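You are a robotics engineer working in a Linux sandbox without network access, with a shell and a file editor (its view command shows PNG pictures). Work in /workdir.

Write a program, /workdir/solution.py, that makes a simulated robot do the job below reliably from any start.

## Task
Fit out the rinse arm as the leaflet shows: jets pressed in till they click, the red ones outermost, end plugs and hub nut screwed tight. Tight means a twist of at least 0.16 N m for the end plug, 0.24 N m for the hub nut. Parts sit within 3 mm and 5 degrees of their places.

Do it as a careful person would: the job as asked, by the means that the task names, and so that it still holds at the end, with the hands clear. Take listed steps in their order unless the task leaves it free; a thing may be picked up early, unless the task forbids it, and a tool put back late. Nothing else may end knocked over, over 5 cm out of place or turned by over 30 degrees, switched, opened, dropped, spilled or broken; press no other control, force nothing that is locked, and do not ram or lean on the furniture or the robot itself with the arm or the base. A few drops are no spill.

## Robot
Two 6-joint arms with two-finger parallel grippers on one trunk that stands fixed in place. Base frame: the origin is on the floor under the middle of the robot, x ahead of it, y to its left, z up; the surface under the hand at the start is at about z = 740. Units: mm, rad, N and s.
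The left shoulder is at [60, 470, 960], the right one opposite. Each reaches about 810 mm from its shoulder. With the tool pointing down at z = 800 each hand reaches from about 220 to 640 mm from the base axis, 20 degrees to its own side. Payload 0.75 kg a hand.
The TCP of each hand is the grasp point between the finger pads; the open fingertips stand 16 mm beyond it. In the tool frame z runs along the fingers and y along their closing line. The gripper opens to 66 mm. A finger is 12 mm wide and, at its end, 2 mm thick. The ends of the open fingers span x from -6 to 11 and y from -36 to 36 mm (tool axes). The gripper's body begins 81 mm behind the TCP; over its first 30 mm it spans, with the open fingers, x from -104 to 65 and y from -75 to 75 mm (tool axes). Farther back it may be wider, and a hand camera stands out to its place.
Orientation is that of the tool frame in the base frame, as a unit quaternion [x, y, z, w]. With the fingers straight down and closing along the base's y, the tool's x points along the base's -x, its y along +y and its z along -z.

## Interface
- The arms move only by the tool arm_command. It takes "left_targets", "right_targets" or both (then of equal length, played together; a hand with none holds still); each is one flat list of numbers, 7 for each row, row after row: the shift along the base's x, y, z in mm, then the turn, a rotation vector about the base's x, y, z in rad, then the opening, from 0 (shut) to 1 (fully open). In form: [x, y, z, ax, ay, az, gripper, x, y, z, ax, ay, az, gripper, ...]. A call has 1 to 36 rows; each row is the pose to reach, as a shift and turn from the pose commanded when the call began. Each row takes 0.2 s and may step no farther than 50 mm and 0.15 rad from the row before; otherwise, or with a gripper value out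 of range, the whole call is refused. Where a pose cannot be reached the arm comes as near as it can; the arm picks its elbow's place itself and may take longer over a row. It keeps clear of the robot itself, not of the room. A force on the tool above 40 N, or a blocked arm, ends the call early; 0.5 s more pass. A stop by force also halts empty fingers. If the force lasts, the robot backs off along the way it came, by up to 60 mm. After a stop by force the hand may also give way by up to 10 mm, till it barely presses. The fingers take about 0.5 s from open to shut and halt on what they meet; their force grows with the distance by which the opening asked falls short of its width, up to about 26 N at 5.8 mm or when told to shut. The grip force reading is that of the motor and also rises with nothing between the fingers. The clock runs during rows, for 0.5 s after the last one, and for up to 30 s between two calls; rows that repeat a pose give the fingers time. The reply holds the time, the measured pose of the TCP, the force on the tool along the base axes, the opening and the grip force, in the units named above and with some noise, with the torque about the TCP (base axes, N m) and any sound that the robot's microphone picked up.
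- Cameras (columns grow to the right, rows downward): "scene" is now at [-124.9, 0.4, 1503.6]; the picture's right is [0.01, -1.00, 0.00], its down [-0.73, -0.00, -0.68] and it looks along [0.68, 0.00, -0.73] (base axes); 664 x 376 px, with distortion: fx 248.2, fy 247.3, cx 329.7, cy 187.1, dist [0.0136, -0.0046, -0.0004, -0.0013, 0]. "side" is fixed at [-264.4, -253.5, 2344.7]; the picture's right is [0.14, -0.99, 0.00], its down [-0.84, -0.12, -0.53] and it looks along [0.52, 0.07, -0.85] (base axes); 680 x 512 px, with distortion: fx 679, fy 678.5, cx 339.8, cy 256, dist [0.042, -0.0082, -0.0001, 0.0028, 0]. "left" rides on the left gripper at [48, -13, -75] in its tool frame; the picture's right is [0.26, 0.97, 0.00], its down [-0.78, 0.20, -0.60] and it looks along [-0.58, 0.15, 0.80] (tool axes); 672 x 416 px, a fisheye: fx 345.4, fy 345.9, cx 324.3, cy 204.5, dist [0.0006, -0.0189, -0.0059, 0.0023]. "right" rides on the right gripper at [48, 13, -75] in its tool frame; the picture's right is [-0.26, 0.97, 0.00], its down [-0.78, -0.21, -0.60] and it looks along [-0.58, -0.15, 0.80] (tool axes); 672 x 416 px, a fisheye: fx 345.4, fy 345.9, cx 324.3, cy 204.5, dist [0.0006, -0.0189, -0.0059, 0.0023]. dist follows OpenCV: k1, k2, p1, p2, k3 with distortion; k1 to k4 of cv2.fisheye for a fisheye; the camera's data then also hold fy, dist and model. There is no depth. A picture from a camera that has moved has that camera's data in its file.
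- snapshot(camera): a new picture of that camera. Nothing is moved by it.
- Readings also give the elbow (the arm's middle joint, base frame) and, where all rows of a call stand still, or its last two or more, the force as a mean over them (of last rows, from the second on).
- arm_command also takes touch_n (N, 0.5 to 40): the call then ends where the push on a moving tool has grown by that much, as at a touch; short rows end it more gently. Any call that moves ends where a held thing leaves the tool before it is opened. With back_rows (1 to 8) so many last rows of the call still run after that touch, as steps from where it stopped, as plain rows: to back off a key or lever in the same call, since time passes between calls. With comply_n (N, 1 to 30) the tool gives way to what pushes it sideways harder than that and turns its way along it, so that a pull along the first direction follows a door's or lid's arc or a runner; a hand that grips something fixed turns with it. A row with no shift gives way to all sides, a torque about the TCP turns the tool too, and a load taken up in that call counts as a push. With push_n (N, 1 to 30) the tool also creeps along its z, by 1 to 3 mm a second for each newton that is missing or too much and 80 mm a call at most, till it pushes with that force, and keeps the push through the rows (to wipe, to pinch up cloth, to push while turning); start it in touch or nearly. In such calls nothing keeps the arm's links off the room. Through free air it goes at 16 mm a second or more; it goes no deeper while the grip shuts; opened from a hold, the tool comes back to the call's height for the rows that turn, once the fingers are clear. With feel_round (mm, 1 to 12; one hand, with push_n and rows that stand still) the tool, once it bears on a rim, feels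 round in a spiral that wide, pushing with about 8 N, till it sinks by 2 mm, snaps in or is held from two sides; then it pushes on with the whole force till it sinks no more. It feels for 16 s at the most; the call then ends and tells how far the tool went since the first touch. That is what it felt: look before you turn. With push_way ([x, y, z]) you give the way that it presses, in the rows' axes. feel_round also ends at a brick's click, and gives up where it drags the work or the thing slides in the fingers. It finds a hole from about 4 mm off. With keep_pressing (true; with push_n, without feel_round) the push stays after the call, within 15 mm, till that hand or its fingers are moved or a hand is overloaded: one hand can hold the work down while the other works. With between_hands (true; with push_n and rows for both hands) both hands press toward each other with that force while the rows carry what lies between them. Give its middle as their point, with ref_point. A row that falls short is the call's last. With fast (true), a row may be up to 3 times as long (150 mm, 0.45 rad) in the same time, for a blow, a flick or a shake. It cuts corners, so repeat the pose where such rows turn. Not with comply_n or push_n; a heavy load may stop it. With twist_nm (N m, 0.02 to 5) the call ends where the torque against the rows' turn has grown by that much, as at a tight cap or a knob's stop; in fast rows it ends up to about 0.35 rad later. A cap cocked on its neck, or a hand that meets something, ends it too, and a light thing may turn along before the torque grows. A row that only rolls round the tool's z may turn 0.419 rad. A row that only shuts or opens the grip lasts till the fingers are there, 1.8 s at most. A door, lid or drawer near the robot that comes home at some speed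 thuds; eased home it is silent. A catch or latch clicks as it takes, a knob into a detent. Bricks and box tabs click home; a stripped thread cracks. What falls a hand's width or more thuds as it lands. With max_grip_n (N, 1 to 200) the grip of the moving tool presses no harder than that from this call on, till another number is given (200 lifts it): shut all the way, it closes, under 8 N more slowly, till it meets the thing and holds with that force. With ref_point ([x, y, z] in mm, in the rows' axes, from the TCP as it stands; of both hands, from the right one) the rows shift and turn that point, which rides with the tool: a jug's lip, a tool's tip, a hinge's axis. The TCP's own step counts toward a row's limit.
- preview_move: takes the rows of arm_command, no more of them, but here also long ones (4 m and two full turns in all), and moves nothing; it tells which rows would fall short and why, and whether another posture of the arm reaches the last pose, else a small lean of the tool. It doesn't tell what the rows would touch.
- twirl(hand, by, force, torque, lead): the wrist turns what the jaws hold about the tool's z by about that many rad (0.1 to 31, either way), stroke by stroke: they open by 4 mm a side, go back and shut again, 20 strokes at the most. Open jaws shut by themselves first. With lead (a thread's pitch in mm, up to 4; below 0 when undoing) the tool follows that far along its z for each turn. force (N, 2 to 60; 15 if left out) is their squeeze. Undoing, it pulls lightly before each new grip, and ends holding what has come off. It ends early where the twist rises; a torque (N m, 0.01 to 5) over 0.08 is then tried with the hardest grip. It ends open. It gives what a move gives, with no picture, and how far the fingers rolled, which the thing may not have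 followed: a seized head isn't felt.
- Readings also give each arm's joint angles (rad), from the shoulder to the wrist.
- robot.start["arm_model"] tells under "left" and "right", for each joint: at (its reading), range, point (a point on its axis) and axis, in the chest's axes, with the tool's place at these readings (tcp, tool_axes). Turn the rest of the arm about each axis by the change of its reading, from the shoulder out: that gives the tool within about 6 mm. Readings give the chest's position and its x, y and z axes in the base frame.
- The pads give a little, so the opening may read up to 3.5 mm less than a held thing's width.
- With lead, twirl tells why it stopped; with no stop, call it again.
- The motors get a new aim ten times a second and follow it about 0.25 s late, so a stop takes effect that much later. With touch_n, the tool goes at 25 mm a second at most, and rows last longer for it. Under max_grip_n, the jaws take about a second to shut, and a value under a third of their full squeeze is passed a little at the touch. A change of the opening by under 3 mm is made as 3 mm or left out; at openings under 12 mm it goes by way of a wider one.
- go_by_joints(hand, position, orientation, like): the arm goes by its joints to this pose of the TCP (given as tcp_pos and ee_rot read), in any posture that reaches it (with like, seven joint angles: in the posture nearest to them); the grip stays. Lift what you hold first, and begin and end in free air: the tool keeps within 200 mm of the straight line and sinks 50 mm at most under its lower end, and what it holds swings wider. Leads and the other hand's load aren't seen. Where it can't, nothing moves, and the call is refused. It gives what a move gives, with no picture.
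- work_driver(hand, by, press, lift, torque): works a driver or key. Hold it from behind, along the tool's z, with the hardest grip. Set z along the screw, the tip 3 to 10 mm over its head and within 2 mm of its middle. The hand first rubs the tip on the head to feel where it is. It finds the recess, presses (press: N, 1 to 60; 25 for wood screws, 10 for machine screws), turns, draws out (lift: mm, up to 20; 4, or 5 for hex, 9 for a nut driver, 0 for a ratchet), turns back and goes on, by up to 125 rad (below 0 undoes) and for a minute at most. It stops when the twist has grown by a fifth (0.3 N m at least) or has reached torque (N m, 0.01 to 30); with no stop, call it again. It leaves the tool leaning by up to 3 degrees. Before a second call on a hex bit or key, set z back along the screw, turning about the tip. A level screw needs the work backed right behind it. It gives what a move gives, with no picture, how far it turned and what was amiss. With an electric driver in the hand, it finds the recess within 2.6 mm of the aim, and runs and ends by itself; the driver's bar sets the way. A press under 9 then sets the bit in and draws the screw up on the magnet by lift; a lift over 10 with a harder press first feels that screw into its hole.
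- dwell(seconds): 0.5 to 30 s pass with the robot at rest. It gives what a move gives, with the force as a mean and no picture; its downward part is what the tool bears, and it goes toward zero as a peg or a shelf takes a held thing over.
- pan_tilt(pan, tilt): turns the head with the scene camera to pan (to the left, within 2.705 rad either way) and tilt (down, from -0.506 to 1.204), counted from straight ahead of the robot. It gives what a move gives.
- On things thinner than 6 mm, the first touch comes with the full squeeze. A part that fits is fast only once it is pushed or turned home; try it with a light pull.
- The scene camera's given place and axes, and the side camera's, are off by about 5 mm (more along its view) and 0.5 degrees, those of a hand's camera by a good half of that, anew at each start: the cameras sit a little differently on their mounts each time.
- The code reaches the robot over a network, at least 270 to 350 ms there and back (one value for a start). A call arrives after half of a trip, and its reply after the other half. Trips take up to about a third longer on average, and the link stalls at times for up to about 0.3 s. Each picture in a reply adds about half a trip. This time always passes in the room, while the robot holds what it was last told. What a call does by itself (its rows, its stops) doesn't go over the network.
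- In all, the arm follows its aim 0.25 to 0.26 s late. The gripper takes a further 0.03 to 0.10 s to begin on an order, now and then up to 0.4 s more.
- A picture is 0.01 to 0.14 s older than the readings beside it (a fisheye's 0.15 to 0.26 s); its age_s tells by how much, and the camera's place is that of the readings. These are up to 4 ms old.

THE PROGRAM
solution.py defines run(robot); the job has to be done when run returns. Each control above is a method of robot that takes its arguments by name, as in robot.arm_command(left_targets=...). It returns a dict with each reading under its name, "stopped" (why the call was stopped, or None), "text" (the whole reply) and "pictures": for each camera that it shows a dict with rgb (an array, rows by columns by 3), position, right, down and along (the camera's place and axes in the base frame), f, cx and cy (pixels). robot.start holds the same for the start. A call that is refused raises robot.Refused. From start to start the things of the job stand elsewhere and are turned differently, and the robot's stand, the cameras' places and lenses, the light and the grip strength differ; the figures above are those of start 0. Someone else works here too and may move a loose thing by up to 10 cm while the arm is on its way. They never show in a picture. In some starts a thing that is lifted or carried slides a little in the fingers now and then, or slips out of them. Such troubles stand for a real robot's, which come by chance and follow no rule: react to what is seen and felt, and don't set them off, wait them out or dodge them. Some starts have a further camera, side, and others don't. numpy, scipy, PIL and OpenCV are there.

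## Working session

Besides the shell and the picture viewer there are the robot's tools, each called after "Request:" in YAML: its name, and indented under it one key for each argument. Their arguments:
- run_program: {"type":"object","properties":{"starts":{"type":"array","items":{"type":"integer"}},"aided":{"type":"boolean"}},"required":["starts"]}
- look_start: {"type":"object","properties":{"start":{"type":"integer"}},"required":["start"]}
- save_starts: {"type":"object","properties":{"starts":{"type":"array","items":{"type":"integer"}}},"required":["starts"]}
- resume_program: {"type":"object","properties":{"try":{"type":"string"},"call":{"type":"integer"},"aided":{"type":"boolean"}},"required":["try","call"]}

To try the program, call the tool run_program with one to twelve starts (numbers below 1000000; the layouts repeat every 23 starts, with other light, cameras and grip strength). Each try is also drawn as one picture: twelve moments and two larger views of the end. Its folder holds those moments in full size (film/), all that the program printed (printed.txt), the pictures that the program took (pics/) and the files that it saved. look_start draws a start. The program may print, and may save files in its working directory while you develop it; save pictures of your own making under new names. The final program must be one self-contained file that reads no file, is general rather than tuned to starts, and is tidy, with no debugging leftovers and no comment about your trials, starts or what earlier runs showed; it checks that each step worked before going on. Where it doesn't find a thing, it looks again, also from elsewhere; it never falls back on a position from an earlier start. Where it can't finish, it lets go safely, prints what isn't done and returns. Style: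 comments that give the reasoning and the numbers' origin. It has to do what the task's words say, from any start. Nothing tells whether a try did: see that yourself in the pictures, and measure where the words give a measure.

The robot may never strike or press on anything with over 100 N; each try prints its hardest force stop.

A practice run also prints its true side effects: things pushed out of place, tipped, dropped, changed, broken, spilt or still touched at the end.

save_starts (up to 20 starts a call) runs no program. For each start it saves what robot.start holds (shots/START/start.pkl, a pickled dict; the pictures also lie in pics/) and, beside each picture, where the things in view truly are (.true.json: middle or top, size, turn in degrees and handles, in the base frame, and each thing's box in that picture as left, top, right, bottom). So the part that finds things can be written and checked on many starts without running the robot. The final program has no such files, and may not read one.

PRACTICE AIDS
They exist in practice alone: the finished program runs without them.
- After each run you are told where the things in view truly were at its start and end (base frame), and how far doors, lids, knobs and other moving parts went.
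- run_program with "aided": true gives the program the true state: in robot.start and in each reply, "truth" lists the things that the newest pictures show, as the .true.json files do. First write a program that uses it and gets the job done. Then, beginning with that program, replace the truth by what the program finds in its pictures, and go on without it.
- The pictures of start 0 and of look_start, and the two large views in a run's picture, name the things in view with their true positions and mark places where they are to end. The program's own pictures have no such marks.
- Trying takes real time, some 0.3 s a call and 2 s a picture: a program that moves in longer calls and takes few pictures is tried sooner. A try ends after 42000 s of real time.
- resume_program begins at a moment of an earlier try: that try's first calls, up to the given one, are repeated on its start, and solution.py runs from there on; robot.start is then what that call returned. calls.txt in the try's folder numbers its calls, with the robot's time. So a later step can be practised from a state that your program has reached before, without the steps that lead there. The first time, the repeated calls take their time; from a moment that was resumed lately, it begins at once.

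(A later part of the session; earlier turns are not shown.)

```bash
cd /workdir; cat src/3_vision.py
```

```text
# ----------------------------------------------------------------------------
# Pictures
# ----------------------------------------------------------------------------

class Picture:
    """A hand camera's picture, with the arm's readings that go with it."""

    def __init__(self, data, side, joints, gap):
        self.side, self.joints, self.fingers = side, joints, finger_shape(gap)
        self.rgb = np.asarray(data["rgb"], np.float32)
        self.size = np.array(self.rgb.shape[1::-1])
        self.focal = np.array([data["f"], data["fy"]])
        self.centre = np.array([data["cx"], data["cy"]])
        self.dist = data["dist"]
        # Colours are logs of red over green, blue over green and green.  Taking the
        # green table top as their zero removes the light's tint and level.
        red, green, blue = np.log(cv2.GaussianBlur(self.rgb, (0, 0), 0.8) + 4).transpose(2, 0, 1)
        self.colours = np.dstack([red - green, blue - green, green])
        greenish = (self.colours[..., :2].max(2) < -0.1) & (self.rgb[..., 1] > 60)
        if greenish.any():
            self.colours -= np.median(self.colours[greenish], axis=0)
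        self.table = (np.abs(self.colours[..., :2]).max(2) < 0.11) & (self.colours[..., 2] > -0.75)
        self.likenesses = {None: np.zeros_like(green)}

    def likeness(self, kind):
        """For each pixel, near 1 if it has the kind's colour and near 0 if not."""
        if kind not in self.likenesses:
            distance = (((self.colours - kind.colour) / kind.spread) ** 2).sum(2)
            self.likenesses[kind] = np.float32(1 / (1 + distance ** 3))
        return self.likenesses[kind]

    def stretch(self, angle):
        k, square = self.dist, angle * angle
        return 1 + square * (k[0] + square * (k[1] + square * (k[2] + square * k[3])))

    def project(self, points):
        """Pixels of points in the camera's frame (the fisheye model of OpenCV)."""
        off_axis = np.maximum(np.hypot(points[..., 0], points[..., 1]), 1e-9)
        angle = np.arctan2(off_axis, points[..., 2])
        scale = angle * self.stretch(np.minimum(angle, 1.2)) / off_axis
        return points[..., :2] * scale[..., None] * self.focal + self.centre

    def rays(self, pixels):
        flat = (np.asarray(pixels, float) - self.centre) / self.focal
        angle = bent = np.linalg.norm(flat, axis=-1, keepdims=True)
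        for _ in range(6):
            angle = bent / self.stretch(np.minimum(angle, 1.2))
        return np.concatenate([unit(flat) * np.sin(angle), np.cos(angle)], -1)

    def shows(self, pixels, border=6):
        # Beyond 1.02 focal lengths from the middle lie the lens's black corners.
        inside = ((pixels > border) & (pixels < self.size - 1 - border)).all(-1)
        return inside & (np.linalg.norm((pixels - self.centre) / self.focal, axis=-1) < 1.02)

    def across(self, image, pixels, normals, steps):
        """The image's values at these distances along the normals."""
        places = np.float32(pixels[:, None] + steps[:, None] * normals[:, None])
        return cv2.remap(image, places, None, cv2.INTER_CUBIC, borderMode=cv2.BORDER_REPLICATE)

    def outline(self, edges, view):
        """Pixels, outward normals and lengths in pixels of edge pieces."""
        pixels = self.project(carry(view, edges[:, :3]))
        along = 10 * (self.project(carry(view, edges[:, :3] + 0.1 * edges[:, 3:6])) - pixels)
        normals = unit(along[:, ::-1] * (-1, 1))
        outward = self.project(carry(view, edges[:, :3] + 0.1 * edges[:, 6:9])) - pixels
        normals[(normals * outward).sum(1) < 0] *= -1
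        return pixels, normals, np.linalg.norm(along, axis=1)

    def find_edges(self, pixels, normals, inside, kind, reach):
        """Offset along each normal to the likeliest edge nearby, and whether there is one."""
        steps = np.arange(-reach - 1, reach + 1.01, 0.25)
        slope = 4 * ndimage.gaussian_filter1d(self.across(self.rgb, pixels, normals, steps),
                                              2.5, axis=1, order=1, mode="nearest")
        strength = np.where(inside[:, None] == DARK, np.maximum(slope.sum(2), 0) / np.sqrt(3),
                            np.linalg.norm(slope, axis=2))
        peaks = np.zeros_like(strength)
        middle = strength[:, 3:-3]
        peaks[:, 3:-3] = middle * (middle >= strength[:, 2:-4]) * (middle >= strength[:, 4:-2])
        inner, outer = (self.across(self.likeness(kind), pixels, normals, steps + away)
                        for away in (-2.5, 2.5))
        fitting = np.where(inside[:, None] == OWN_COLOUR, 0.2 + np.maximum(inner - outer, 0), 1)
        merit = np.sqrt(peaks) * fitting * np.exp(-(steps / reach) ** 2)
        rows, best = np.arange(len(pixels)), merit.argmax(1).clip(1, len(steps) - 2)
        before, at, after = (strength[rows, best + k] for k in (-1, 0, 1))
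        vertex = 0.5 * (before - after) / np.minimum(before - 2 * at + after, -1e-6)
        # Grain alone gives slopes of up to about 6 grey levels a pixel.
        return steps[best] + 0.25 * vertex.clip(-1, 1), peaks[rows, best] > 8


class Body:
    """A shape at a pose in the frame "table", "bar" or "tool".

    slack holds how far its pose may be off: three shifts and three turns.  After a
    fit, support is the share of its visible edges that the picture bears out, and
    seen is their length in pixels.
    """

    def __init__(self, shape, frame, at=None, slack=(0,) * 6):
        self.shape, self.frame = shape, frame
        self.at = np.eye(4) if at is None else at
        self.slack = np.array(slack, float)
        self.support = self.seen = 0.0
        self.doubt = self.slack


# ----------------------------------------------------------------------------
# What is known of the robot's errors and of the rinse arm's place
# ----------------------------------------------------------------------------

class Estimate:
    """A Kalman filter fed with the edges in the hand cameras' pictures.

    For each arm it holds the joints' offsets (6), the camera's offset on its mount
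    (6) and a rest that is valid only near the pose of the last picture (6); then
    the rinse arm's x, y, z and yaw.  The spreads are those that the task gives.
    """

    FIRST = {"left": 0, "right": 18}
    REST = np.array([1.0] * 3 + [0.004] * 3)

    def __init__(self):
        arm = np.r_[0.02, 0.02, 0.02, 0.05, 0.04, 0.04, [3.0] * 3, [0.004] * 3, self.REST]
        self.state = np.zeros(40)
        self.state[38] = 740 + BAR_ABOVE_TABLE
        self.covariance = np.diag(np.r_[arm, arm, 50, 50, 4, 0.3] ** 2)
        self.anchor = {side: np.eye(4) for side in SHOULDER}
        self.bar_known = False

    def save(self):
        return self.state.copy(), self.covariance.copy()

    def restore(self, saved):
        self.state, self.covariance = (array.copy() for array in saved)

    def part(self, side, state=None):
        state = self.state if state is None else state
        return state[self.FIRST[side]:self.FIRST[side] + 18].reshape(3, 6)

    def nearness(self, side, tool):
        """How much of the rest still holds at a pose: it fades over about 150 mm."""
        anchor = self.anchor[side]
        moved = np.r_[tool[:3, 3] - anchor[:3, 3], 140 * (tool - anchor)[:3, :3].ravel()]
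        return np.exp(-0.5 * (moved @ moved) / 150 ** 2)

    def tool(self, side, joints, state=None):
        """Where the tool truly is at these joint readings."""
        offsets, _, rest = self.part(side, state)
        tool = chain(side, joints + offsets)[0]
        rest = rest * self.nearness(side, tool)
        return nudged(tool, rest[:3], rest[3:])

    def joints(self, side, tool):
        """The joint readings at which the tool truly has this pose."""
        offsets, _, rest = self.part(side)
        rest = rest * self.nearness(side, tool)
        return solve_joints(side, nudged(tool, -rest[:3], -rest[3:])) - offsets

    def frame(self, name, state=None):
        """The frame "bar", or "table": the same one lowered to the table's top."""
        x, y, z, yaw = (self.state if state is None else state)[36:]
        return pose([x, y, z - BAR_ABOVE_TABLE * (name == "table")], turn([0, 0, yaw]))

    def views(self, picture, state=None):
        """Each frame's pose in the camera's frame."""
        error = self.part(picture.side, state)[1]
        tool = inverse(nudged(camera_mount(picture.side), error[:3], error[3:]))
        base = tool @ inverse(self.tool(picture.side, picture.joints, state))
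        return {"tool": tool, "base": base, "bar": base @ self.frame("bar", state),
                "table": base @ self.frame("table", state)}

    def arrive(self, picture):
        """Carry the rest over to the pose of a new picture."""
        side = picture.side
        tool = self.tool(side, picture.joints)
        keep = self.nearness(side, tool)
        rest = self.FIRST[side] + np.arange(12, 18)
        self.state[rest] *= keep
        self.covariance[rest] *= keep
        self.covariance[:, rest] *= keep
        self.covariance[rest, rest] += (1.03 - keep ** 2) * self.REST ** 2
        # The rinse arm lies loose in its cradle, with about a millimetre of play.
        self.covariance[[36, 37, 39], [36, 37, 39]] += np.array([0.2, 0.2, 0.001]) ** 2
        self.anchor[side] = tool

    def visible_edges(self, picture, bodies, others=()):
        """For each body, the edge pieces that are in the picture and not hidden."""
        frames = self.views(picture)
        views = [frames[body.frame] @ body.at for body in [*bodies, *others]]
        blinds = [(body.shape, inverse(view)) for body, view in zip([*bodies, *others], views)]
        blinds.append((picture.fingers, inverse(frames["tool"])))
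        result = []
        for body, view in zip(bodies, views):
            edges = body.shape.edges(inverse(view)[:3, 3])
            edges = edges[picture.shows(picture.project(carry(view, edges[:, :3])))]
            for shape, back in blinds:
                if body.shape is not picture.fingers or shape is not picture.fingers:
                    edges = edges[~shape.hides(back[:3, 3], carry(back @ view, edges[:, :3]))]
            result.append(edges)
        return result

    def adjust(self, picture, bodies, match, reaches, learn=True):
        """Gauss-Newton fit of the state and the bodies' free poses to a picture.

        match(reach) gives, for each body, points on it, the pixels where they are
        seen, the normals along which that is known, and weights.  Without learn,
        only the bodies are moved.
        """
        first = self.FIRST[picture.side]
        free = np.r_[first:first + 18, 36:40] if learn else np.zeros(0, int)
        slack = np.concatenate([body.slack for body in bodies])
        loose = np.flatnonzero(slack)
        start, placed = self.state.copy(), [body.at for body in bodies]
        prior = np.diag(np.r_[np.zeros(len(free)), slack[loose] ** 2])
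        prior[:len(free), :len(free)] = self.covariance[np.ix_(free, free)]
        information, scale = np.linalg.inv(prior), np.sqrt(np.diag(prior))

        def unpack(change):
            state, moves = start.copy(), np.zeros(len(slack))
            state[free] += change[:len(free)]
            moves[loose] = change[len(free):]
            return state, [nudged(at, m[:3], m[3:]) for at, m in zip(placed, moves.reshape(-1, 6))]

        def residuals(change, matches):
            state, poses = unpack(change)
            frames = self.views(picture, state)
            return np.concatenate([
                ((picture.project(carry(frames[body.frame] @ at, points)) - pixels) * normals).sum(1)
                for body, at, (points, pixels, normals, _) in zip(bodies, poses, matches)])

        change, hessian = np.zeros(len(scale)), information
        for reach in reaches:
            matches = match(reach)
            miss = residuals(change, matches)
            slopes = np.column_stack([(residuals(change + step, matches) - miss) / step.sum()
                                      for step in np.diag(1e-3 * scale)])
            # Cauchy weights, so that edges of other things pull only a little.
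            step = np.zeros(len(scale))
            for _ in range(3):
                weights = np.concatenate([m[3] for m in matches])
                weights = weights / (1 + ((miss + slopes @ step) / (0.3 * reach)) ** 2)
                hessian = information + slopes.T @ (slopes * weights[:, None])
                step = -np.linalg.solve(hessian, information @ change + slopes.T @ (weights * miss))
            change = change + step
            self.state, poses = unpack(change)
            for body, at in zip(bodies, poses):
                body.at = at
        posterior = np.linalg.inv(hessian)
        slack[loose] = np.sqrt(np.diag(posterior))[len(free):]
        for body, doubt in zip(bodies, slack.reshape(-1, 6)):
            body.doubt = doubt
        if learn:
            # The other arm's errors follow through their correlation with these.
            count = len(free)
            gain = self.covariance[:, free] @ information[:count, :count]
            self.state = start + gain @ change[:count]
            self.covariance += gain @ (posterior - prior)[:count, :count] @ gain.T
            self.covariance = (self.covariance + self.covariance.T) / 2

    def fit(self, picture, bodies, reaches=(6, 4, 3, 2, 1.5), learn=True, others=()):
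        """Fit the bodies' edges to the picture, looking ever less far for them.

        The others only hide what lies behind them.
        """
        def match(reach):
            frames, matches = self.views(picture), []
            for body, edges in zip(bodies, self.visible_edges(picture, bodies, others)):
                pixels, normals, lengths = picture.outline(edges, frames[body.frame] @ body.at)
                offsets, found = np.zeros(0), np.zeros(0, bool)
                if len(edges):
                    offsets, found = picture.find_edges(
                        pixels, normals, edges[:, 9], body.shape.kind, reach)
                body.seen = lengths.sum()
                body.support = lengths[found & (np.abs(offsets) < 1)].sum() / max(body.seen, 1)
                # An edge is good to about 0.5 px, with errors alike over some 12 px.
                matches.append((edges[:, :3], pixels + offsets[:, None] * normals, normals,
                                found * np.minimum(lengths, 12) / 12 / 0.5 ** 2))
            return matches

        self.adjust(picture, bodies, match, reaches, learn)
        match(2)

    def search(self, picture, body, starts, others=()):
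        """Fit one body from each of these poses on, till a fit is convincing; keep the best."""
        best = -1, body.at
        for body.at in starts:
            self.fit(picture, [body], (8, 4, 2), learn=False, others=others)
            merit = body.support * min(body.seen / 100, 1)
            if merit > best[0] + 0.03:
                best = merit, body.at
            if merit > 0.82:
                break
        body.at = best[1]


def on_plane(picture, view, pixels, height):
    """Where the sight lines of pixels meet a level plane of the viewed frame."""
    back = inverse(view)
    rays = picture.rays(pixels) @ back[:3, :3].T
    return back[:3, 3] + rays * (back[2, 3] - height) / np.maximum(-rays[..., 2:], 1e-3)


def blobs(mask):
    """Centre, area and the pixels of a band around it, for each patch of a mask."""
    _, labels, stats, centres = cv2.connectedComponentsWithStats(mask.astype(np.uint8))
    for label in 1 + np.flatnonzero(stats[1:, 4] >= 8):
        x, y, width, height, area = stats[label]
        x0, y0 = max(x - 8, 0), max(y - 8, 0)
        away = ndimage.distance_transform_edt(labels[y0:y + height + 8, x0:x + width + 8] != label)
        rows, columns = np.nonzero((away > 3) & (away <= 6))
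        yield centres[label], area, (rows + y0, columns + x0)


def hole_pairings(estimate, picture):
    """Ways to pair dark spots with the bar's holes, best first; no calibration is needed.

    Any two spots may be any two holes.  That fixes a line and a scale on the table,
    and a pairing is the better the more spots it puts on holes.
    """
    level = picture.rgb.max(2)
    around = cv2.morphologyEx(level, cv2.MORPH_CLOSE, np.ones((45, 45), np.uint8))
    view, pixels, spots = estimate.views(picture)["base"], [], []
    for centre, area, band in blobs(level < 0.55 * around):
        spot = on_plane(picture, view, centre, estimate.state[38])
        rim = picture.project(carry(view, spot + ring(5, 0))).astype(np.float32)
        on_grey = np.ptp(np.log(picture.rgb[band].mean(0) + 1)) < 0.3
        if on_grey and 0.25 < area / max(cv2.contourArea(rim), 1) < 2.6:
            pixels.append(centre)
            spots.append(spot)
    pixels, spots = np.reshape(pixels, (-1, 2)), np.reshape(spots, (-1, 3))
    holes, pairings = np.array(HOLES, float), {}
    for a, b in zip(*np.nonzero(spots[:, None, 1] < spots[None, :, 1] - 25)):
        for i, j in zip(*np.triu_indices(len(holes), 1)):
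            along = (spots[b] - spots[a]) / (holes[j] - holes[i])
            if abs(np.linalg.norm(along) - 1) < 0.2:
                centre = spots[a] - holes[i] * along
                apart = np.linalg.norm(centre + holes[:, None, None] * along - spots, axis=2)
                hits = np.flatnonzero(apart.min(1) < 6)
                if len(hits) >= 3:
                    pairings[(*hits, *apart.argmin(1)[hits])] = (
                        (1 - (apart.min(1)[hits] / 9) ** 2).sum(), holes[hits],
                        pixels[apart.argmin(1)[hits]], centre, np.arctan2(-along[0], along[1]))
    return [pairing[1:] for pairing in sorted(pairings.values(), key=lambda p: -p[0])]


def lock_on_bar(estimate, picture, bodies):
    """Fit the rinse arm (bodies[0]) from its holes on.  The edges tell if that was it."""
    before = estimate.save()
    for holes, pixels, centre, yaw in hole_pairings(estimate, picture)[:8]:
        if not estimate.bar_known:
            estimate.state[[36, 37, 39]] = centre[0], centre[1], yaw
        elif np.linalg.norm(centre[:2] - estimate.state[36:38]) > 70:
            continue
        points = np.repeat(holes[:, None] * (0, 1, 0), 2, axis=0)
        matches = [(points, np.repeat(pixels, 2, axis=0), np.tile(np.eye(2), (len(holes), 1)),
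                    np.full(len(points), 1 / 2.0 ** 2))]
        estimate.adjust(picture, [Body(Shape(), "bar")], lambda _: matches, (200, 60, 15))
        estimate.fit(picture, bodies, (4, 3, 2, 1.5))
        if bodies[0].support > 0.7 and bodies[0].seen > 200:
            estimate.bar_known = True
            return True
        estimate.restore(before)
    return False


def spot_parts(estimate, picture, kinds):
    """Kinds and rough places (table frame) of the patches that look like whole parts."""
    frames = estimate.views(picture)
    hand = inverse(frames["tool"])
    for kind in kinds:
        mask = ndimage.binary_fill_holes(ndimage.binary_opening(picture.likeness(kind) > 0.5))
        rest = RACK_TOP if kind.stem else 0
        for centre, area, band in blobs(mask):
            place = on_plane(picture, frames["table"], centre, rest + kind.height / 2)
            place[2] = rest
            corners = np.vstack(kind.seated.corners) + place
            outline = picture.project(carry(frames["table"], corners)).astype(np.float32)
            expected = cv2.contourArea(cv2.convexHull(outline))
            behind_finger = picture.fingers.hides(hand[:3, 3], carry(hand @ frames["table"], [place]))
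            ground = picture.table[band] | kind.stem & (picture.colours[band][:, 2] > 0)
            if (0.55 < area / max(expected, 1) < 1.5 and expected > 40 and ground.mean() > 0.6
                    and picture.shows(outline, 0).all() and not behind_finger[0]):
                yield kind, place
```

```bash
cd /workdir; cat src/4_arm.py src/5_stance.py
```

```text
# ----------------------------------------------------------------------------
# Moving a soft arm
# ----------------------------------------------------------------------------

FULL_OPENING = 66.0
# Torque for each radian that a joint's command lies beyond the joint, in N m.
STIFFNESS = np.array([260.0, 260, 320, 16, 70, 8])


def sag_and_friction(side, q):
    """Where a joint rests, relative to its command, and the half width of its dead band.

    Both grow with the weight on the joint; the factors were fitted to joint readings.
    """
    tool, axes, points = chain(side, q)
    masses = [((points[1] + points[2]) / 2, 0.8, 1), ((points[2] + points[3]) / 2, 0.9, 2),
              (points[3] + 80 * tool[:3, 2], 0.9, 5)]
    load = sum(9.81e-3 * mass * (np.arange(6) <= last) * (axes * np.cross(UP, at - points)).sum(1)
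               for at, mass, last in masses)
    sag = np.array([0, 2.55 * load[1], 1.55 * load[2], 0, 2 + 6 * load[4], 0])
    return sag / 1000, np.array([2.2, 3 + 1.42 * abs(load[1]), 6, 3, 4, 2]) / 1000


def span(start, end):
    """Length of a move in mm; turns count as in a row's limits (50 mm or 0.15 rad)."""
    return max(np.linalg.norm(end[:3, 3] - start[:3, 3]),
               333 * np.linalg.norm(turn_between(start, end)))


def blend(start, end, share):
    return nudged(start, share * (end[:3, 3] - start[:3, 3]), share * turn_between(start, end))


def eased(length, pace):
    """Shares of a move that starts and ends gently, with at most pace mm to a row."""
    count = 1 + int(1.5 * length / pace + 0.9)
    shares = np.arange(1, count + 1) / count
    return shares ** 2 * (3 - 2 * shares)


def straight(start, end, pace):
    return [blend(start, end, share) for share in eased(span(start, end), pace)]


def swung(side, start, end, pace):
    """A move that is straight in the joints, so the wrist never passes its singularity.

    It is lifted where it would sink under the straight line.
    """
    first, last = solve_joints(side, start), solve_joints(side, end)
    tools = []
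    for share in eased(max(span(start, end), 200 * np.abs(last - first).max()), pace):
        tool = chain(side, first + share * (last - first))[0]
        height = start[2, 3] + share * (end[2, 3] - start[2, 3])
        tools.append(raised(tool, max(height - tool[2, 3], 0)))
    return tools


class Trouble(Exception):
    """A step did not go as planned."""


class Arm:
    """One arm, moved to true poses: its errors, sag and friction are allowed for."""

    def __init__(self, robot, estimate, side):
        self.robot, self.estimate, self.side = robot, estimate, side
        self.read(robot.start)
        self.command = self.reported
        self.opening = self.gap
        self.drag = np.zeros(6)
        self.command_known = self.clicked = False

    def read(self, reply):
        def reading(name):
            return np.array(reply[f"{self.side}_{name}"], float)

        self.reply = reply
        self.reported = pose(reading("tcp_pos"), Rotation.from_quat(reading("ee_rot")).as_matrix())
        self.gap, self.force = float(reading("finger_gap")), reading("force")
        self.torque = reading("ft_torque")
        # The joint readings come in steps of 0.1 degrees; the TCP's are finer.
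        q = np.delete(reading("joint angles"), 2) * JOINT_SIGNS[self.side]
        rough = chain(self.side, q)[0]
        miss = np.r_[self.reported[:3, 3] - rough[:3, 3], turn_between(rough, self.reported)]
        noise = np.array([0.1] * 3 + [0.001] * 3)
        system = np.vstack([jacobian(self.side, q) / noise[:, None], np.eye(6) / 0.0006])
        self.joints = q + np.linalg.lstsq(system, np.r_[miss / noise, np.zeros(6)], rcond=None)[0]

    @property
    def tool(self):
        return self.estimate.tool(self.side, self.joints)

    def picture(self):
        data = self.robot.snapshot(camera=self.side)["pictures"][self.side]
        picture = Picture(data, self.side, self.joints, self.gap)
        self.estimate.arrive(picture)
        return picture

    def jump(self, tool):
        """Go through free air by the joints, which also makes the commanded pose known."""
        q = self.estimate.joints(self.side, tool)
        self.command = chain(self.side, q - sag_and_friction(self.side, q)[0])[0]
        self.read(self.robot.go_by_joints(
            hand=self.side, position=self.command[:3, 3].tolist(),
            orientation=Rotation.from_matrix(self.command[:3, :3]).as_quat().tolist(),
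            like=np.insert(q * JOINT_SIGNS[self.side], 2, 0).tolist()))
        self.command_known, self.drag = True, np.zeros(6)

    def play(self, commands, **options):
        """Send commanded poses as rows."""
        commands = [blend(a, b, share) for a, b in zip([self.command, *commands], commands)
                    for share in np.linspace(0, 1, 2 + int(span(a, b) / 48))[1:]]
        for first in range(0, len(commands), 36):
            rows = [np.r_[command[:3, 3] - self.command[:3, 3], turn_between(self.command, command),
                          np.clip(self.opening / FULL_OPENING, 0, 1)]
                    for command in commands[first:first + 36]]
            self.read(self.robot.arm_command(
                **{f"{self.side}_targets": np.concatenate(rows).tolist()}, **options))
            self.command = commands[first + len(rows) - 1]
            self.clicked |= "heard: snap" in self.reply["text"]
            if "out of reach" in self.reply["text"]:
                self.command_known = False
            if "commanded pose is now the measured" in self.reply["text"]:
                sag = sag_and_friction(self.side, self.joints)[0]
                self.command = chain(self.side, self.joints - sag)[0]
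                self.command_known, self.drag = False, np.zeros(6)
            if self.reply["stopped"]:
                raise Trouble(self.reply["stopped"])

    def follow(self, tools, push=0, point=(0, 0, 0), hold=2):
        """Pass through true poses, bearing down at a point (tool frame) with push newtons."""
        commands, before = [], self.joints
        for tool in tools:
            q = self.estimate.joints(self.side, tool)
            spring = -jacobian(self.side, q, carry(tool, point))[2] * push / 1000 / STIFFNESS
            self.drag = np.clip(self.drag + (q - before) / 0.0003, -1, 1)
            sag, friction = sag_and_friction(self.side, q)
            commands.append(chain(self.side, q - sag + friction * self.drag + spring)[0])
            before = q
        self.play(commands + commands[-1:] * hold)

    def move(self, goal, pace=32):
        self.follow(straight(self.tool, goal, pace))

    def travel(self, goal, level):
        """Up to a level that clears everything on the table, across, and down to goal."""
        if np.linalg.norm(wrist_offset(self.side, goal)) > 603:
            raise Trouble("a pose is out of reach")
        up, over = (raised(tool, max(level - tool[2, 3], 0)) for tool in (self.tool, goal))
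        if not self.command_known:
            self.move(up)
            self.jump(up)
        self.follow(straight(self.tool, up, 40) + swung(self.side, up, over, 40)
                    + straight(over, goal, 30))

    def press(self, tool, point, forces):
        """Bear straight down at a point (tool frame), with each of the forces for a row.

        Each joint is commanded beyond its place by just its share of the load, so the
        tool neither leans nor slides aside.
        """
        q = self.estimate.joints(self.side, tool)
        sag, friction = sag_and_friction(self.side, q)
        spring = -jacobian(self.side, q, carry(tool, point))[2] / 1000 / STIFFNESS
        self.play([chain(self.side, q - sag + force * spring
                         + friction * np.clip(force * spring / 0.002, -1, 1))[0]
                   for force in [*forces, forces[-1], forces[-1]]])

    def steer(self, point, target, gain=0.7):
        """One step of feedback for a point (tool frame); the height is only lowered.

        The wrist, which sticks least, makes the sideways part and the shoulder the
        height.  The other joints keep their commands, so friction holds them.
        """
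        at = carry(self.tool, point)
        slopes, miss = jacobian(self.side, self.joints, at)[:3], (target - at) * (gain, gain, 1)
        step = np.zeros(6)
        step[1] = max(np.linalg.solve(slopes[:, [1, 3, 4]], miss)[0], 0)
        step[3:5] = np.linalg.solve(slopes[:2, 3:5], (miss - slopes @ step)[:2])
        goal = chain(self.side, solve_joints(self.side, self.command) + step)[0]
        self.play(straight(self.command, goal, 4) + [goal])

    def approach(self, goal, point, tolerance):
        """Come down to a pose in free air, with a point (tool frame) right on its mark.

        Each new command leaves the joints up to a millimetre off at random, while
        going on downward keeps their friction one-sided.
        """
        target = carry(goal, point)
        self.move(raised(goal, 7), pace=10)
        self.steer(point, target + 3 * UP)
        for _ in range(6):
            self.steer(point, target)
            miss = carry(self.tool, point) - target
            if np.hypot(*miss[:2]) < tolerance and miss[2] < 1:
                break
        return miss

    def relax(self):
        """Take all push off the tool where it stands."""
        self.drag = np.zeros(6)
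        sag = sag_and_friction(self.side, self.joints)[0]
        self.play(straight(self.command, chain(self.side, self.joints - sag)[0], 12))

    def grip(self, opening, force=200, rows=3):
        self.opening = opening
        self.play([self.command] * rows, max_grip_n=force)


# ----------------------------------------------------------------------------
# Choosing how to hold the hand
# ----------------------------------------------------------------------------

PINCH = np.array([5.0, 0, 16])  # the middle of the fingertips in the tool's frame
PITCHES = np.radians(np.arange(10, 51, 4))
YAW_STEP = np.radians(5)


def pinch(place, yaw, pitch):
    """The tool's pose with the fingertips (7 mm wide) reaching down to place."""
    axes = tool_axes(yaw, pitch)
    return pose(place + 3.5 * np.sin(pitch) * UP - axes @ PINCH, axes)


def hand_points(gap):
    """Points all over the fingers, the rail, the camera and the motor (tool frame)."""
    solids = finger_shape(gap).corners + [
        box((-25, 25), (-75, 75), (-115, -85)), box((40, 65), (-28, 28), (-98, -72)),
        box((-107, -55), (-35, 35), (-150, -107))]
    shares = np.linspace(0, 1, 7)[:, None, None, None]
    points = np.vstack([(c + shares * (c[:, None] - c)).reshape(-1, 3) for c in solids])
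    return points[np.unique(np.round(points / 5), axis=0, return_index=True)[1]]


def clearance(points, posts):
    """Least distance of points from upright posts (rows of x, y, radius and top)."""
    points = points[points[:, 2] < posts[:, 3].max(initial=0) + 10, None]
    beside = np.linalg.norm(points[..., :2] - posts[:, :2], axis=2) - posts[:, 2]
    return np.maximum(beside, points[..., 2] - posts[:, 3]).min(initial=10)


def strain(side, tool):
    """Cost of a posture; a part of it is 1 well before the posture becomes impossible.

    The arm is straight at a reach of 606 mm and its shoulder ends at 1.22 rad.  The
    wrist is singular where its middle joint is 0, and the joints beside that one end
    at 3.05 rad.
    """
    q = solve_joints(side, tool)
    reach = np.linalg.norm(wrist_offset(side, tool))
    excess = [(reach - 540) / 70, (reach - 578) / 10, (260 - reach) / 30, (q[1] - 1.13) / 0.04,
              (0.5 - q[4]) / 0.2, (q[4] - 1.8) / 0.2, (abs(q[3]) - 1.5) / 0.8, (abs(q[5]) - 2) / 0.5]
    return (np.maximum(excess, 0) ** 2).sum()


class Site:
    """Where the fingertips are to be, how far apart, among which posts, and how far
    the hand is to turn about them there."""

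    def __init__(self, place, gap, posts, sweep=0.0):
        self.place, self.points, self.sweep = place, hand_points(gap), sweep
        near = np.linalg.norm(posts[:, :2] - place[:2], axis=1) < 170 + posts[:, 2]
        self.posts = posts[near & (posts[:, 3] > place[2])]

    def best_yaw(self, side, pitch):
        """The least cost at this pitch, and the yaw at which a clockwise sweep begins."""
        x, y, _ = self.place - SHOULDER[side]
        aside = YAW_STEP * np.arange(-22, 23)
        tools = [pinch(self.place, np.arctan2(y, x) + angle, pitch) for angle in aside]
        room = np.array([clearance(carry(tool, self.points), self.posts) for tool in tools])
        costs = [strain(side, tool) for tool in tools] + 0.2 * aside ** 2 + ((10 - room) / 5) ** 2
        costs = ndimage.maximum_filter1d(costs, 1 + round(self.sweep / YAW_STEP),
                                         mode="constant", cval=np.inf)
        return costs.min(), np.arctan2(y, x) + aside[costs.argmin()] + self.sweep / 2


class Stance:
    """The best way for one arm to work at some sites in turn.

    A part keeps its lean in the fingers, so one pitch has to serve at all of them.
    At about 25 degrees the camera sees both a part's top and its stem.
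    """

    def __init__(self, side, sites, pitches=PITCHES):
        self.side, self.cost = side, np.inf
        for pitch in pitches:
            costs, yaws = zip(*(site.best_yaw(side, pitch) for site in sites))
            cost = sum(costs) + 4 * (pitch - np.radians(25)) ** 2
            if cost < self.cost:
                self.cost, self.pitch, self.yaws = cost, pitch, yaws
```

```bash
cd /workdir; sed -n 1,290p src/6_job.py
```

```text
# ----------------------------------------------------------------------------
# The job
# ----------------------------------------------------------------------------

class Way:
    """How a kind of part is fitted.  Heights are those of its origin over the bar.

    It first touches its hole or the spindle at mouth, slides freely down to rest, and
    is pressed or screwed from there to home.  It is held with the fingertips at tip
    over its origin, and pressed on its top with the fingertips press_gap apart.
    """

    def __init__(self, mouth, rest, home, tip=2, squeeze=200, press_gap=0, twist=0):
        self.mouth, self.rest, self.home, self.tip = mouth, rest, home, tip
        self.squeeze, self.press_gap, self.twist = squeeze, press_gap, twist


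WAYS = {
    BUSH: Way(SPINDLE_TOP, 8, 1, tip=6, press_gap=15.5),
    # The seal is rubber: 1 N holds it and leaves it nearly round.
    SEAL: Way(21, 18, HUB_TOP, squeeze=1, press_gap=33),
    COVER: Way(SPINDLE_TOP, 21, 21, press_gap=30),
    NUT: Way(SPINDLE_TOP, 37.3, 29, tip=5, twist=0.24),
    BLUE: Way(7.8, 0.5, 0),
    RED: Way(7.8, 0.5, 0),
    PLUG: Way(8, 5, 0, tip=3, twist=0.16),
}
# The leaflet's order, with each part's place along the bar.
STEPS = ([(kind, 0) for kind in (BUSH, SEAL, COVER, NUT)] + [(BLUE, y) for y in BLUE_HOLES]
         + [(RED, y) for y in RED_HOLES] + [(PLUG, y) for y in PLUG_HOLES])
THREAD_PITCH = 1.5
# A stroke of 90 degrees brings the fingers back onto flats of the eight-sided nut.
STROKE = np.radians(np.linspace(0, 90, 13))
FEASIBLE = 6  # a stance that costs more than this is out of reach or touches something

# Views of the rinse arm from three sides for each hand: the place along the bar that
# the fingers point at, yaw and pitch in degrees, and the distance.
BAR_VIEWS = {"right": [(-60, 70, 25, 100), (40, 20, 40, 110), (-120, -30, 15, 100)],
             "left": [(130, -25, 35, 230), (135, -5, 40, 110), (150, -70, 45, 100)]}
# Overviews of the table: distance from the shoulder, bearing inward and pitch in degrees.
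LOOKOUTS = [[(450, 35, 15), (430, 0, 5), (290, 35, -10), (420, 60, 0)],
            [(300, 5, -10), (300, 60, -10), (520, 20, 15), (400, -25, 0), (520, 55, 15)]]


def lookout(side, distance, bearing, pitch):
    yaw = np.radians(bearing) * -np.sign(SHOULDER[side][1])
    return pose(SHOULDER[side] + distance * heading(yaw), tool_axes(yaw, np.radians(pitch)))


def lattice(first, second, count):
    """Shifts on a grid spanned by two steps, the least first."""
    steps = np.arange(-count, count + 1.0)
    shifts = [i * np.array(first) + j * np.array(second) for i in steps for j in steps]
    return np.array(sorted(shifts, key=np.linalg.norm))


def opening_for(kind, margin=9):
    return min(2 * (kind.radius + margin), FULL_OPENING)


class Job:
    def __init__(self, robot):
        self.estimate = Estimate()
        self.arms = {side: Arm(robot, self.estimate, side) for side in SHOULDER}
        self.arm = self.arms["left"]
        self.todo = list(STEPS)
        self.loose, self.fitted, self.held = [], [], None
        self.overviews, self.calibrated = [], set()

    # -- Places ---------------------------------------------------------------

    def on_bar(self, y, z=0.0):
        return carry(self.estimate.frame("bar"), [0, y, z])

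    def where(self, body):
        frame = self.arm.tool if body.frame == "tool" else self.estimate.frame(body.frame)
        return carry(frame, body.at[:3, 3])

    def bar_bodies(self, *covered):
        filled = [round(body.at[1, 3]) for body in self.fitted] + list(covered)
        return [Body(bar_shape(filled), "bar"), *self.fitted]

    def posts(self, without=None):
        """All that stands on the table, as upright posts (x, y, radius, top)."""
        bar, table = self.on_bar(0)[2], self.estimate.frame("table")[2, 3]
        posts = [(*self.on_bar(y)[:2], 40, bar) for y in range(-200, 201, 20)]
        posts += [(*self.on_bar(0)[:2], 27, bar + HUB_TOP)]
        for body in self.loose + self.fitted:
            kind, (x, y, z) = body.shape.kind, self.where(body)
            if body is not without and not (body.frame == "bar" and without == round(body.at[1, 3])):
                posts.append((x, y, kind.radius, z + kind.height))
            if kind.stem and body.frame == "table":
                posts.append((x, y, 38, table + RACK_TOP))
        return np.array(posts)

    def side_for(self, y):
        return min(SHOULDER, key=lambda side: np.linalg.norm(self.on_bar(y) - SHOULDER[side]))

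    def travel(self, goal):
        # At this level a held part passes some 30 mm over the spindle.
        self.arm.travel(goal, self.on_bar(0, SPINDLE_TOP + 62)[2])

    def park(self):
        self.travel(pose(SHOULDER[self.arm.side] + (270, 0, 0), tool_axes(0, 0)))

    def use(self, side):
        """Only one arm is over the work at a time."""
        if side != self.arm.side:
            self.park()
            self.arm = self.arms[side]
        if side not in self.calibrated:
            self.calibrate()

    # -- Finding things -------------------------------------------------------

    def calibrate(self):
        """Learn this arm's and its camera's errors from the fingers and the rinse arm."""
        def locks_from(tool):
            self.travel(tool)
            picture = self.arm.picture()
            self.estimate.fit(picture, [Body(picture.fingers, "tool")], (20, 14, 8, 4, 2))
            bodies = self.bar_bodies()  #D
            ok = lock_on_bar(self.estimate, picture, bodies); show(self, picture, bodies, "cal", ok, self.estimate.state[36:])  #D
            return ok  #D
            return lock_on_bar(self.estimate, picture, self.bar_bodies())

        side = self.arm.side
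        if not self.estimate.bar_known and not any(
                locks_from(lookout(side, *view)) for views in LOOKOUTS for view in views):
            raise Trouble("the rinse arm is not to be seen")
        locks = 0
        for y, yaw, pitch, distance in BAR_VIEWS[side]:
            axes = tool_axes(np.radians(yaw), np.radians(pitch))
            locks += locks_from(pose(self.on_bar(y) - distance * axes[:, 2], axes))
        if locks < 2:
            self.estimate.bar_known = side != "right"
            raise Trouble(f"the {side} camera does not make out the rinse arm")
        self.calibrated.add(side)

    def notice(self, picture):
        """Add the parts that a picture shows to the loose ones."""
        for kind, place in spot_parts(self.estimate, picture, {kind for kind, _ in self.todo}):
            body = Body(kind.seated, "table", pose(place), (5, 5, 0.3, 0, 0, 0))
            self.estimate.fit(picture, [body], (3, 2, 1.5), learn=False)
            place = self.where(body)
            on_rinse_arm = (np.abs(body.at[:2, 3]) < (40, 235)).all()
            reachable = min(np.linalg.norm(place - at) for at in SHOULDER.values()) < 810
            rivals = [b for b in self.loose if np.linalg.norm((self.where(b) - place)[:2]) < 20]
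            if body.support < 0.9 and reachable: dbg("   spot", kind.name, place, body.support, round(body.seen), on_rinse_arm, len(rivals))  #D
            if (body.support > 0.75 and reachable and not on_rinse_arm
                    and all(b.support ** 4 * b.seen < body.support ** 4 * body.seen for b in rivals)):
                self.loose = [b for b in self.loose if b not in rivals] + [body]

    def survey(self):
        """Look the table over afresh, from more and more places till all parts are seen."""
        self.loose, self.overviews = [], []
        sides = sorted(SHOULDER, key=lambda side: side != self.arm.side)
        for views in LOOKOUTS:
            for side in sides:
                self.use(side)
                for view in views:
                    self.travel(lookout(side, *view))
                    picture = self.arm.picture()
                    self.estimate.fit(picture, self.bar_bodies(), (4, 3, 2, 1.5))
                    self.overviews.append((picture, self.estimate.views(picture)["base"]))
                    self.notice(picture)
                    show(self, picture, self.loose + self.bar_bodies(), "survey")  #D
                    seen = [body.shape.kind for body in self.loose]
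                    wanted = [kind for kind, _ in self.todo]
                    if all(seen.count(kind) >= wanted.count(kind) for kind in wanted):
                        return

    def find(self, kind):
        if not any(body.shape.kind is kind for body in self.loose):
            self.survey()
        parts = [body for body in self.loose if body.shape.kind is kind]
        if not parts:
            raise Trouble(f"no {kind.name} is to be seen")
        return parts

    def refit(self, body, shifts, others=()):
        """Fit a body that is about where it is thought to be to a new picture."""
        picture = self.arm.picture()
        before = self.estimate.save()
        was = body.at[:3, 3]  #D
        self.estimate.search(picture, body, [nudged(body.at, shift) for shift in shifts], others)
        self.estimate.fit(picture, [body, *others])
        show(self, picture, [body, *others], "held" if body is self.held else body.frame, "moved", body.at[:3, 3] - was)  #D
        if body.support < 0.5 or body.seen < 60:
            self.estimate.restore(before)
            raise Trouble(f"the {body.shape.kind.name} is not where it was thought to be")

    def refit_held(self, *others):
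        self.refit(self.held, lattice((3, 0, 0), (0, 0, 3), 3), others)

    def measure(self, kind, y, likely):
        """The height of the part that stands at this place on the bar."""
        body = Body(kind.seated, "bar", pose([0, y, likely]), (1, 1, 2, 0.02, 0.02, 0))
        rises = sorted(np.arange(WAYS[kind].home, WAYS[kind].mouth, 2.5) - likely, key=abs)
        self.refit(body, [rise * UP for rise in [0, *rises]], self.bar_bodies(y))
        if np.hypot(body.at[0, 3], body.at[1, 3] - y) > 2.5:
            raise Trouble(f"the {kind.name} stands beside its place")
        return body.at[2, 3]

    # -- Picking and setting down ---------------------------------------------

    def site(self, kind, place, without=None, sweep=0.0):
        return Site(place + WAYS[kind].tip * UP, opening_for(kind), self.posts(without), sweep)

    def seat_site(self, kind, y):
        way = WAYS[kind]
        place = self.on_bar(y, way.home if way.twist else way.rest)
        site = self.site(kind, place, without=y, sweep=STROKE[-1] * bool(way.twist))
        site.points = hand_points(opening_for(kind, 5))
        return site

    def holds(self, kind):
        # The pads give, so the opening reads up to 3.5 mm less than the part is wide.
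        return -6 < self.arm.gap - 2 * kind.radius < 2

    def pick(self, part, yaw, pitch):
        arm, kind = self.arm, part.shape.kind

        def grasp():
            return pinch(self.where(part) + WAYS[kind].tip * UP, yaw, pitch)

        self.loose = [body for body in self.loose if body is not part]
        arm.opening = opening_for(kind)
        self.travel(raised(grasp(), 80))
        # Seen from a little behind, the part lies clear of the fingers.
        for back, count in ((60, 3), (28, 1)):
            arm.move(nudged(grasp(), back * (0.6 * UP - 0.5 * grasp()[:3, 2])), pace=20)
            self.refit(part, lattice((5, 0, 0), (0, 5, 0), count))
        miss = arm.approach(raised(grasp(), 0.7), PINCH, 1)
        dbg("   approach", miss)  #D
        self.refit(part, np.zeros((1, 3)))
        # Closing fingers centre the part between them.
        at = inverse(arm.tool) @ pose(self.where(part), turn([0, 0, yaw]))
        at[1, 3] = 0
        arm.grip(0, WAYS[kind].squeeze)
        dbg("   gap", arm.gap)  #D
        if not self.holds(kind):
            raise Trouble(f"the fingers missed the {kind.name}")
        if kind is SEAL:
            at[:3, 1] *= min((arm.gap + 1.2) / (2 * kind.radius), 1)
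        self.held = Body(kind.whole, "tool", at, (2, 1, 2, 0.03, 0.08, 0.03))
        arm.move(raised(grasp(), 12), pace=6)
        arm.move(raised(grasp(), 60), pace=20)
        self.refit_held()

    def held_pitch(self):
        """The pitch at which the held part is upright, as it leans in the fingers now."""
        return np.arctan2(-self.held.at[0, 2], -self.held.at[2, 2])

    def holding_at(self, place, yaw):
        """The tool's pose that puts the held part upright at place."""
        axes = tool_axes(yaw, self.held_pitch())
        axes = turn(np.cross(axes @ self.held.at[:3, 2], UP)) @ axes
        return pose(place - axes @ self.held.at[:3, 3], axes)

    def descend(self, target):
        """Lower the held part to target in steps of 2 mm, or till it bears on something.

        The soft arm presses with about 1.3 N for each millimetre that it lags, and a
        part stays put in the fingers up to about 5 N.
        """
        lag = 0
        while lag < 3.5 and (height := self.where(self.held)[2]) > target[2]:
            self.arm.steer(self.held.at[:3, 3], np.r_[target[:2], height - 2], 0.5)
            lag = max(lag + 2 - height + self.where(self.held)[2], 0)

    def release(self, kind):
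        self.arm.relax()
        self.arm.grip(opening_for(kind, 5))
        self.held = None

    def set_down(self, spot, yaw):
        kind = self.held.shape.kind
        self.travel(self.holding_at(spot + 22 * UP, yaw))
        self.arm.move(self.holding_at(spot + 12 * UP, yaw), pace=8)
        self.descend(spot - 2 * UP)
        place = carry(inverse(self.estimate.frame("table")), self.where(self.held))
        self.release(kind)
        self.arm.move(raised(self.arm.tool, 40), pace=12)
        self.loose.append(Body(kind.seated, "table", pose([*place[:2], 0]), (5, 5, 0.3, 0, 0, 0)))
        return self.loose[-1]

    def free_spots(self, radius):
        """Bare places on the table, those within easy reach of both arms first."""
        posts, spots = self.posts(), []
```

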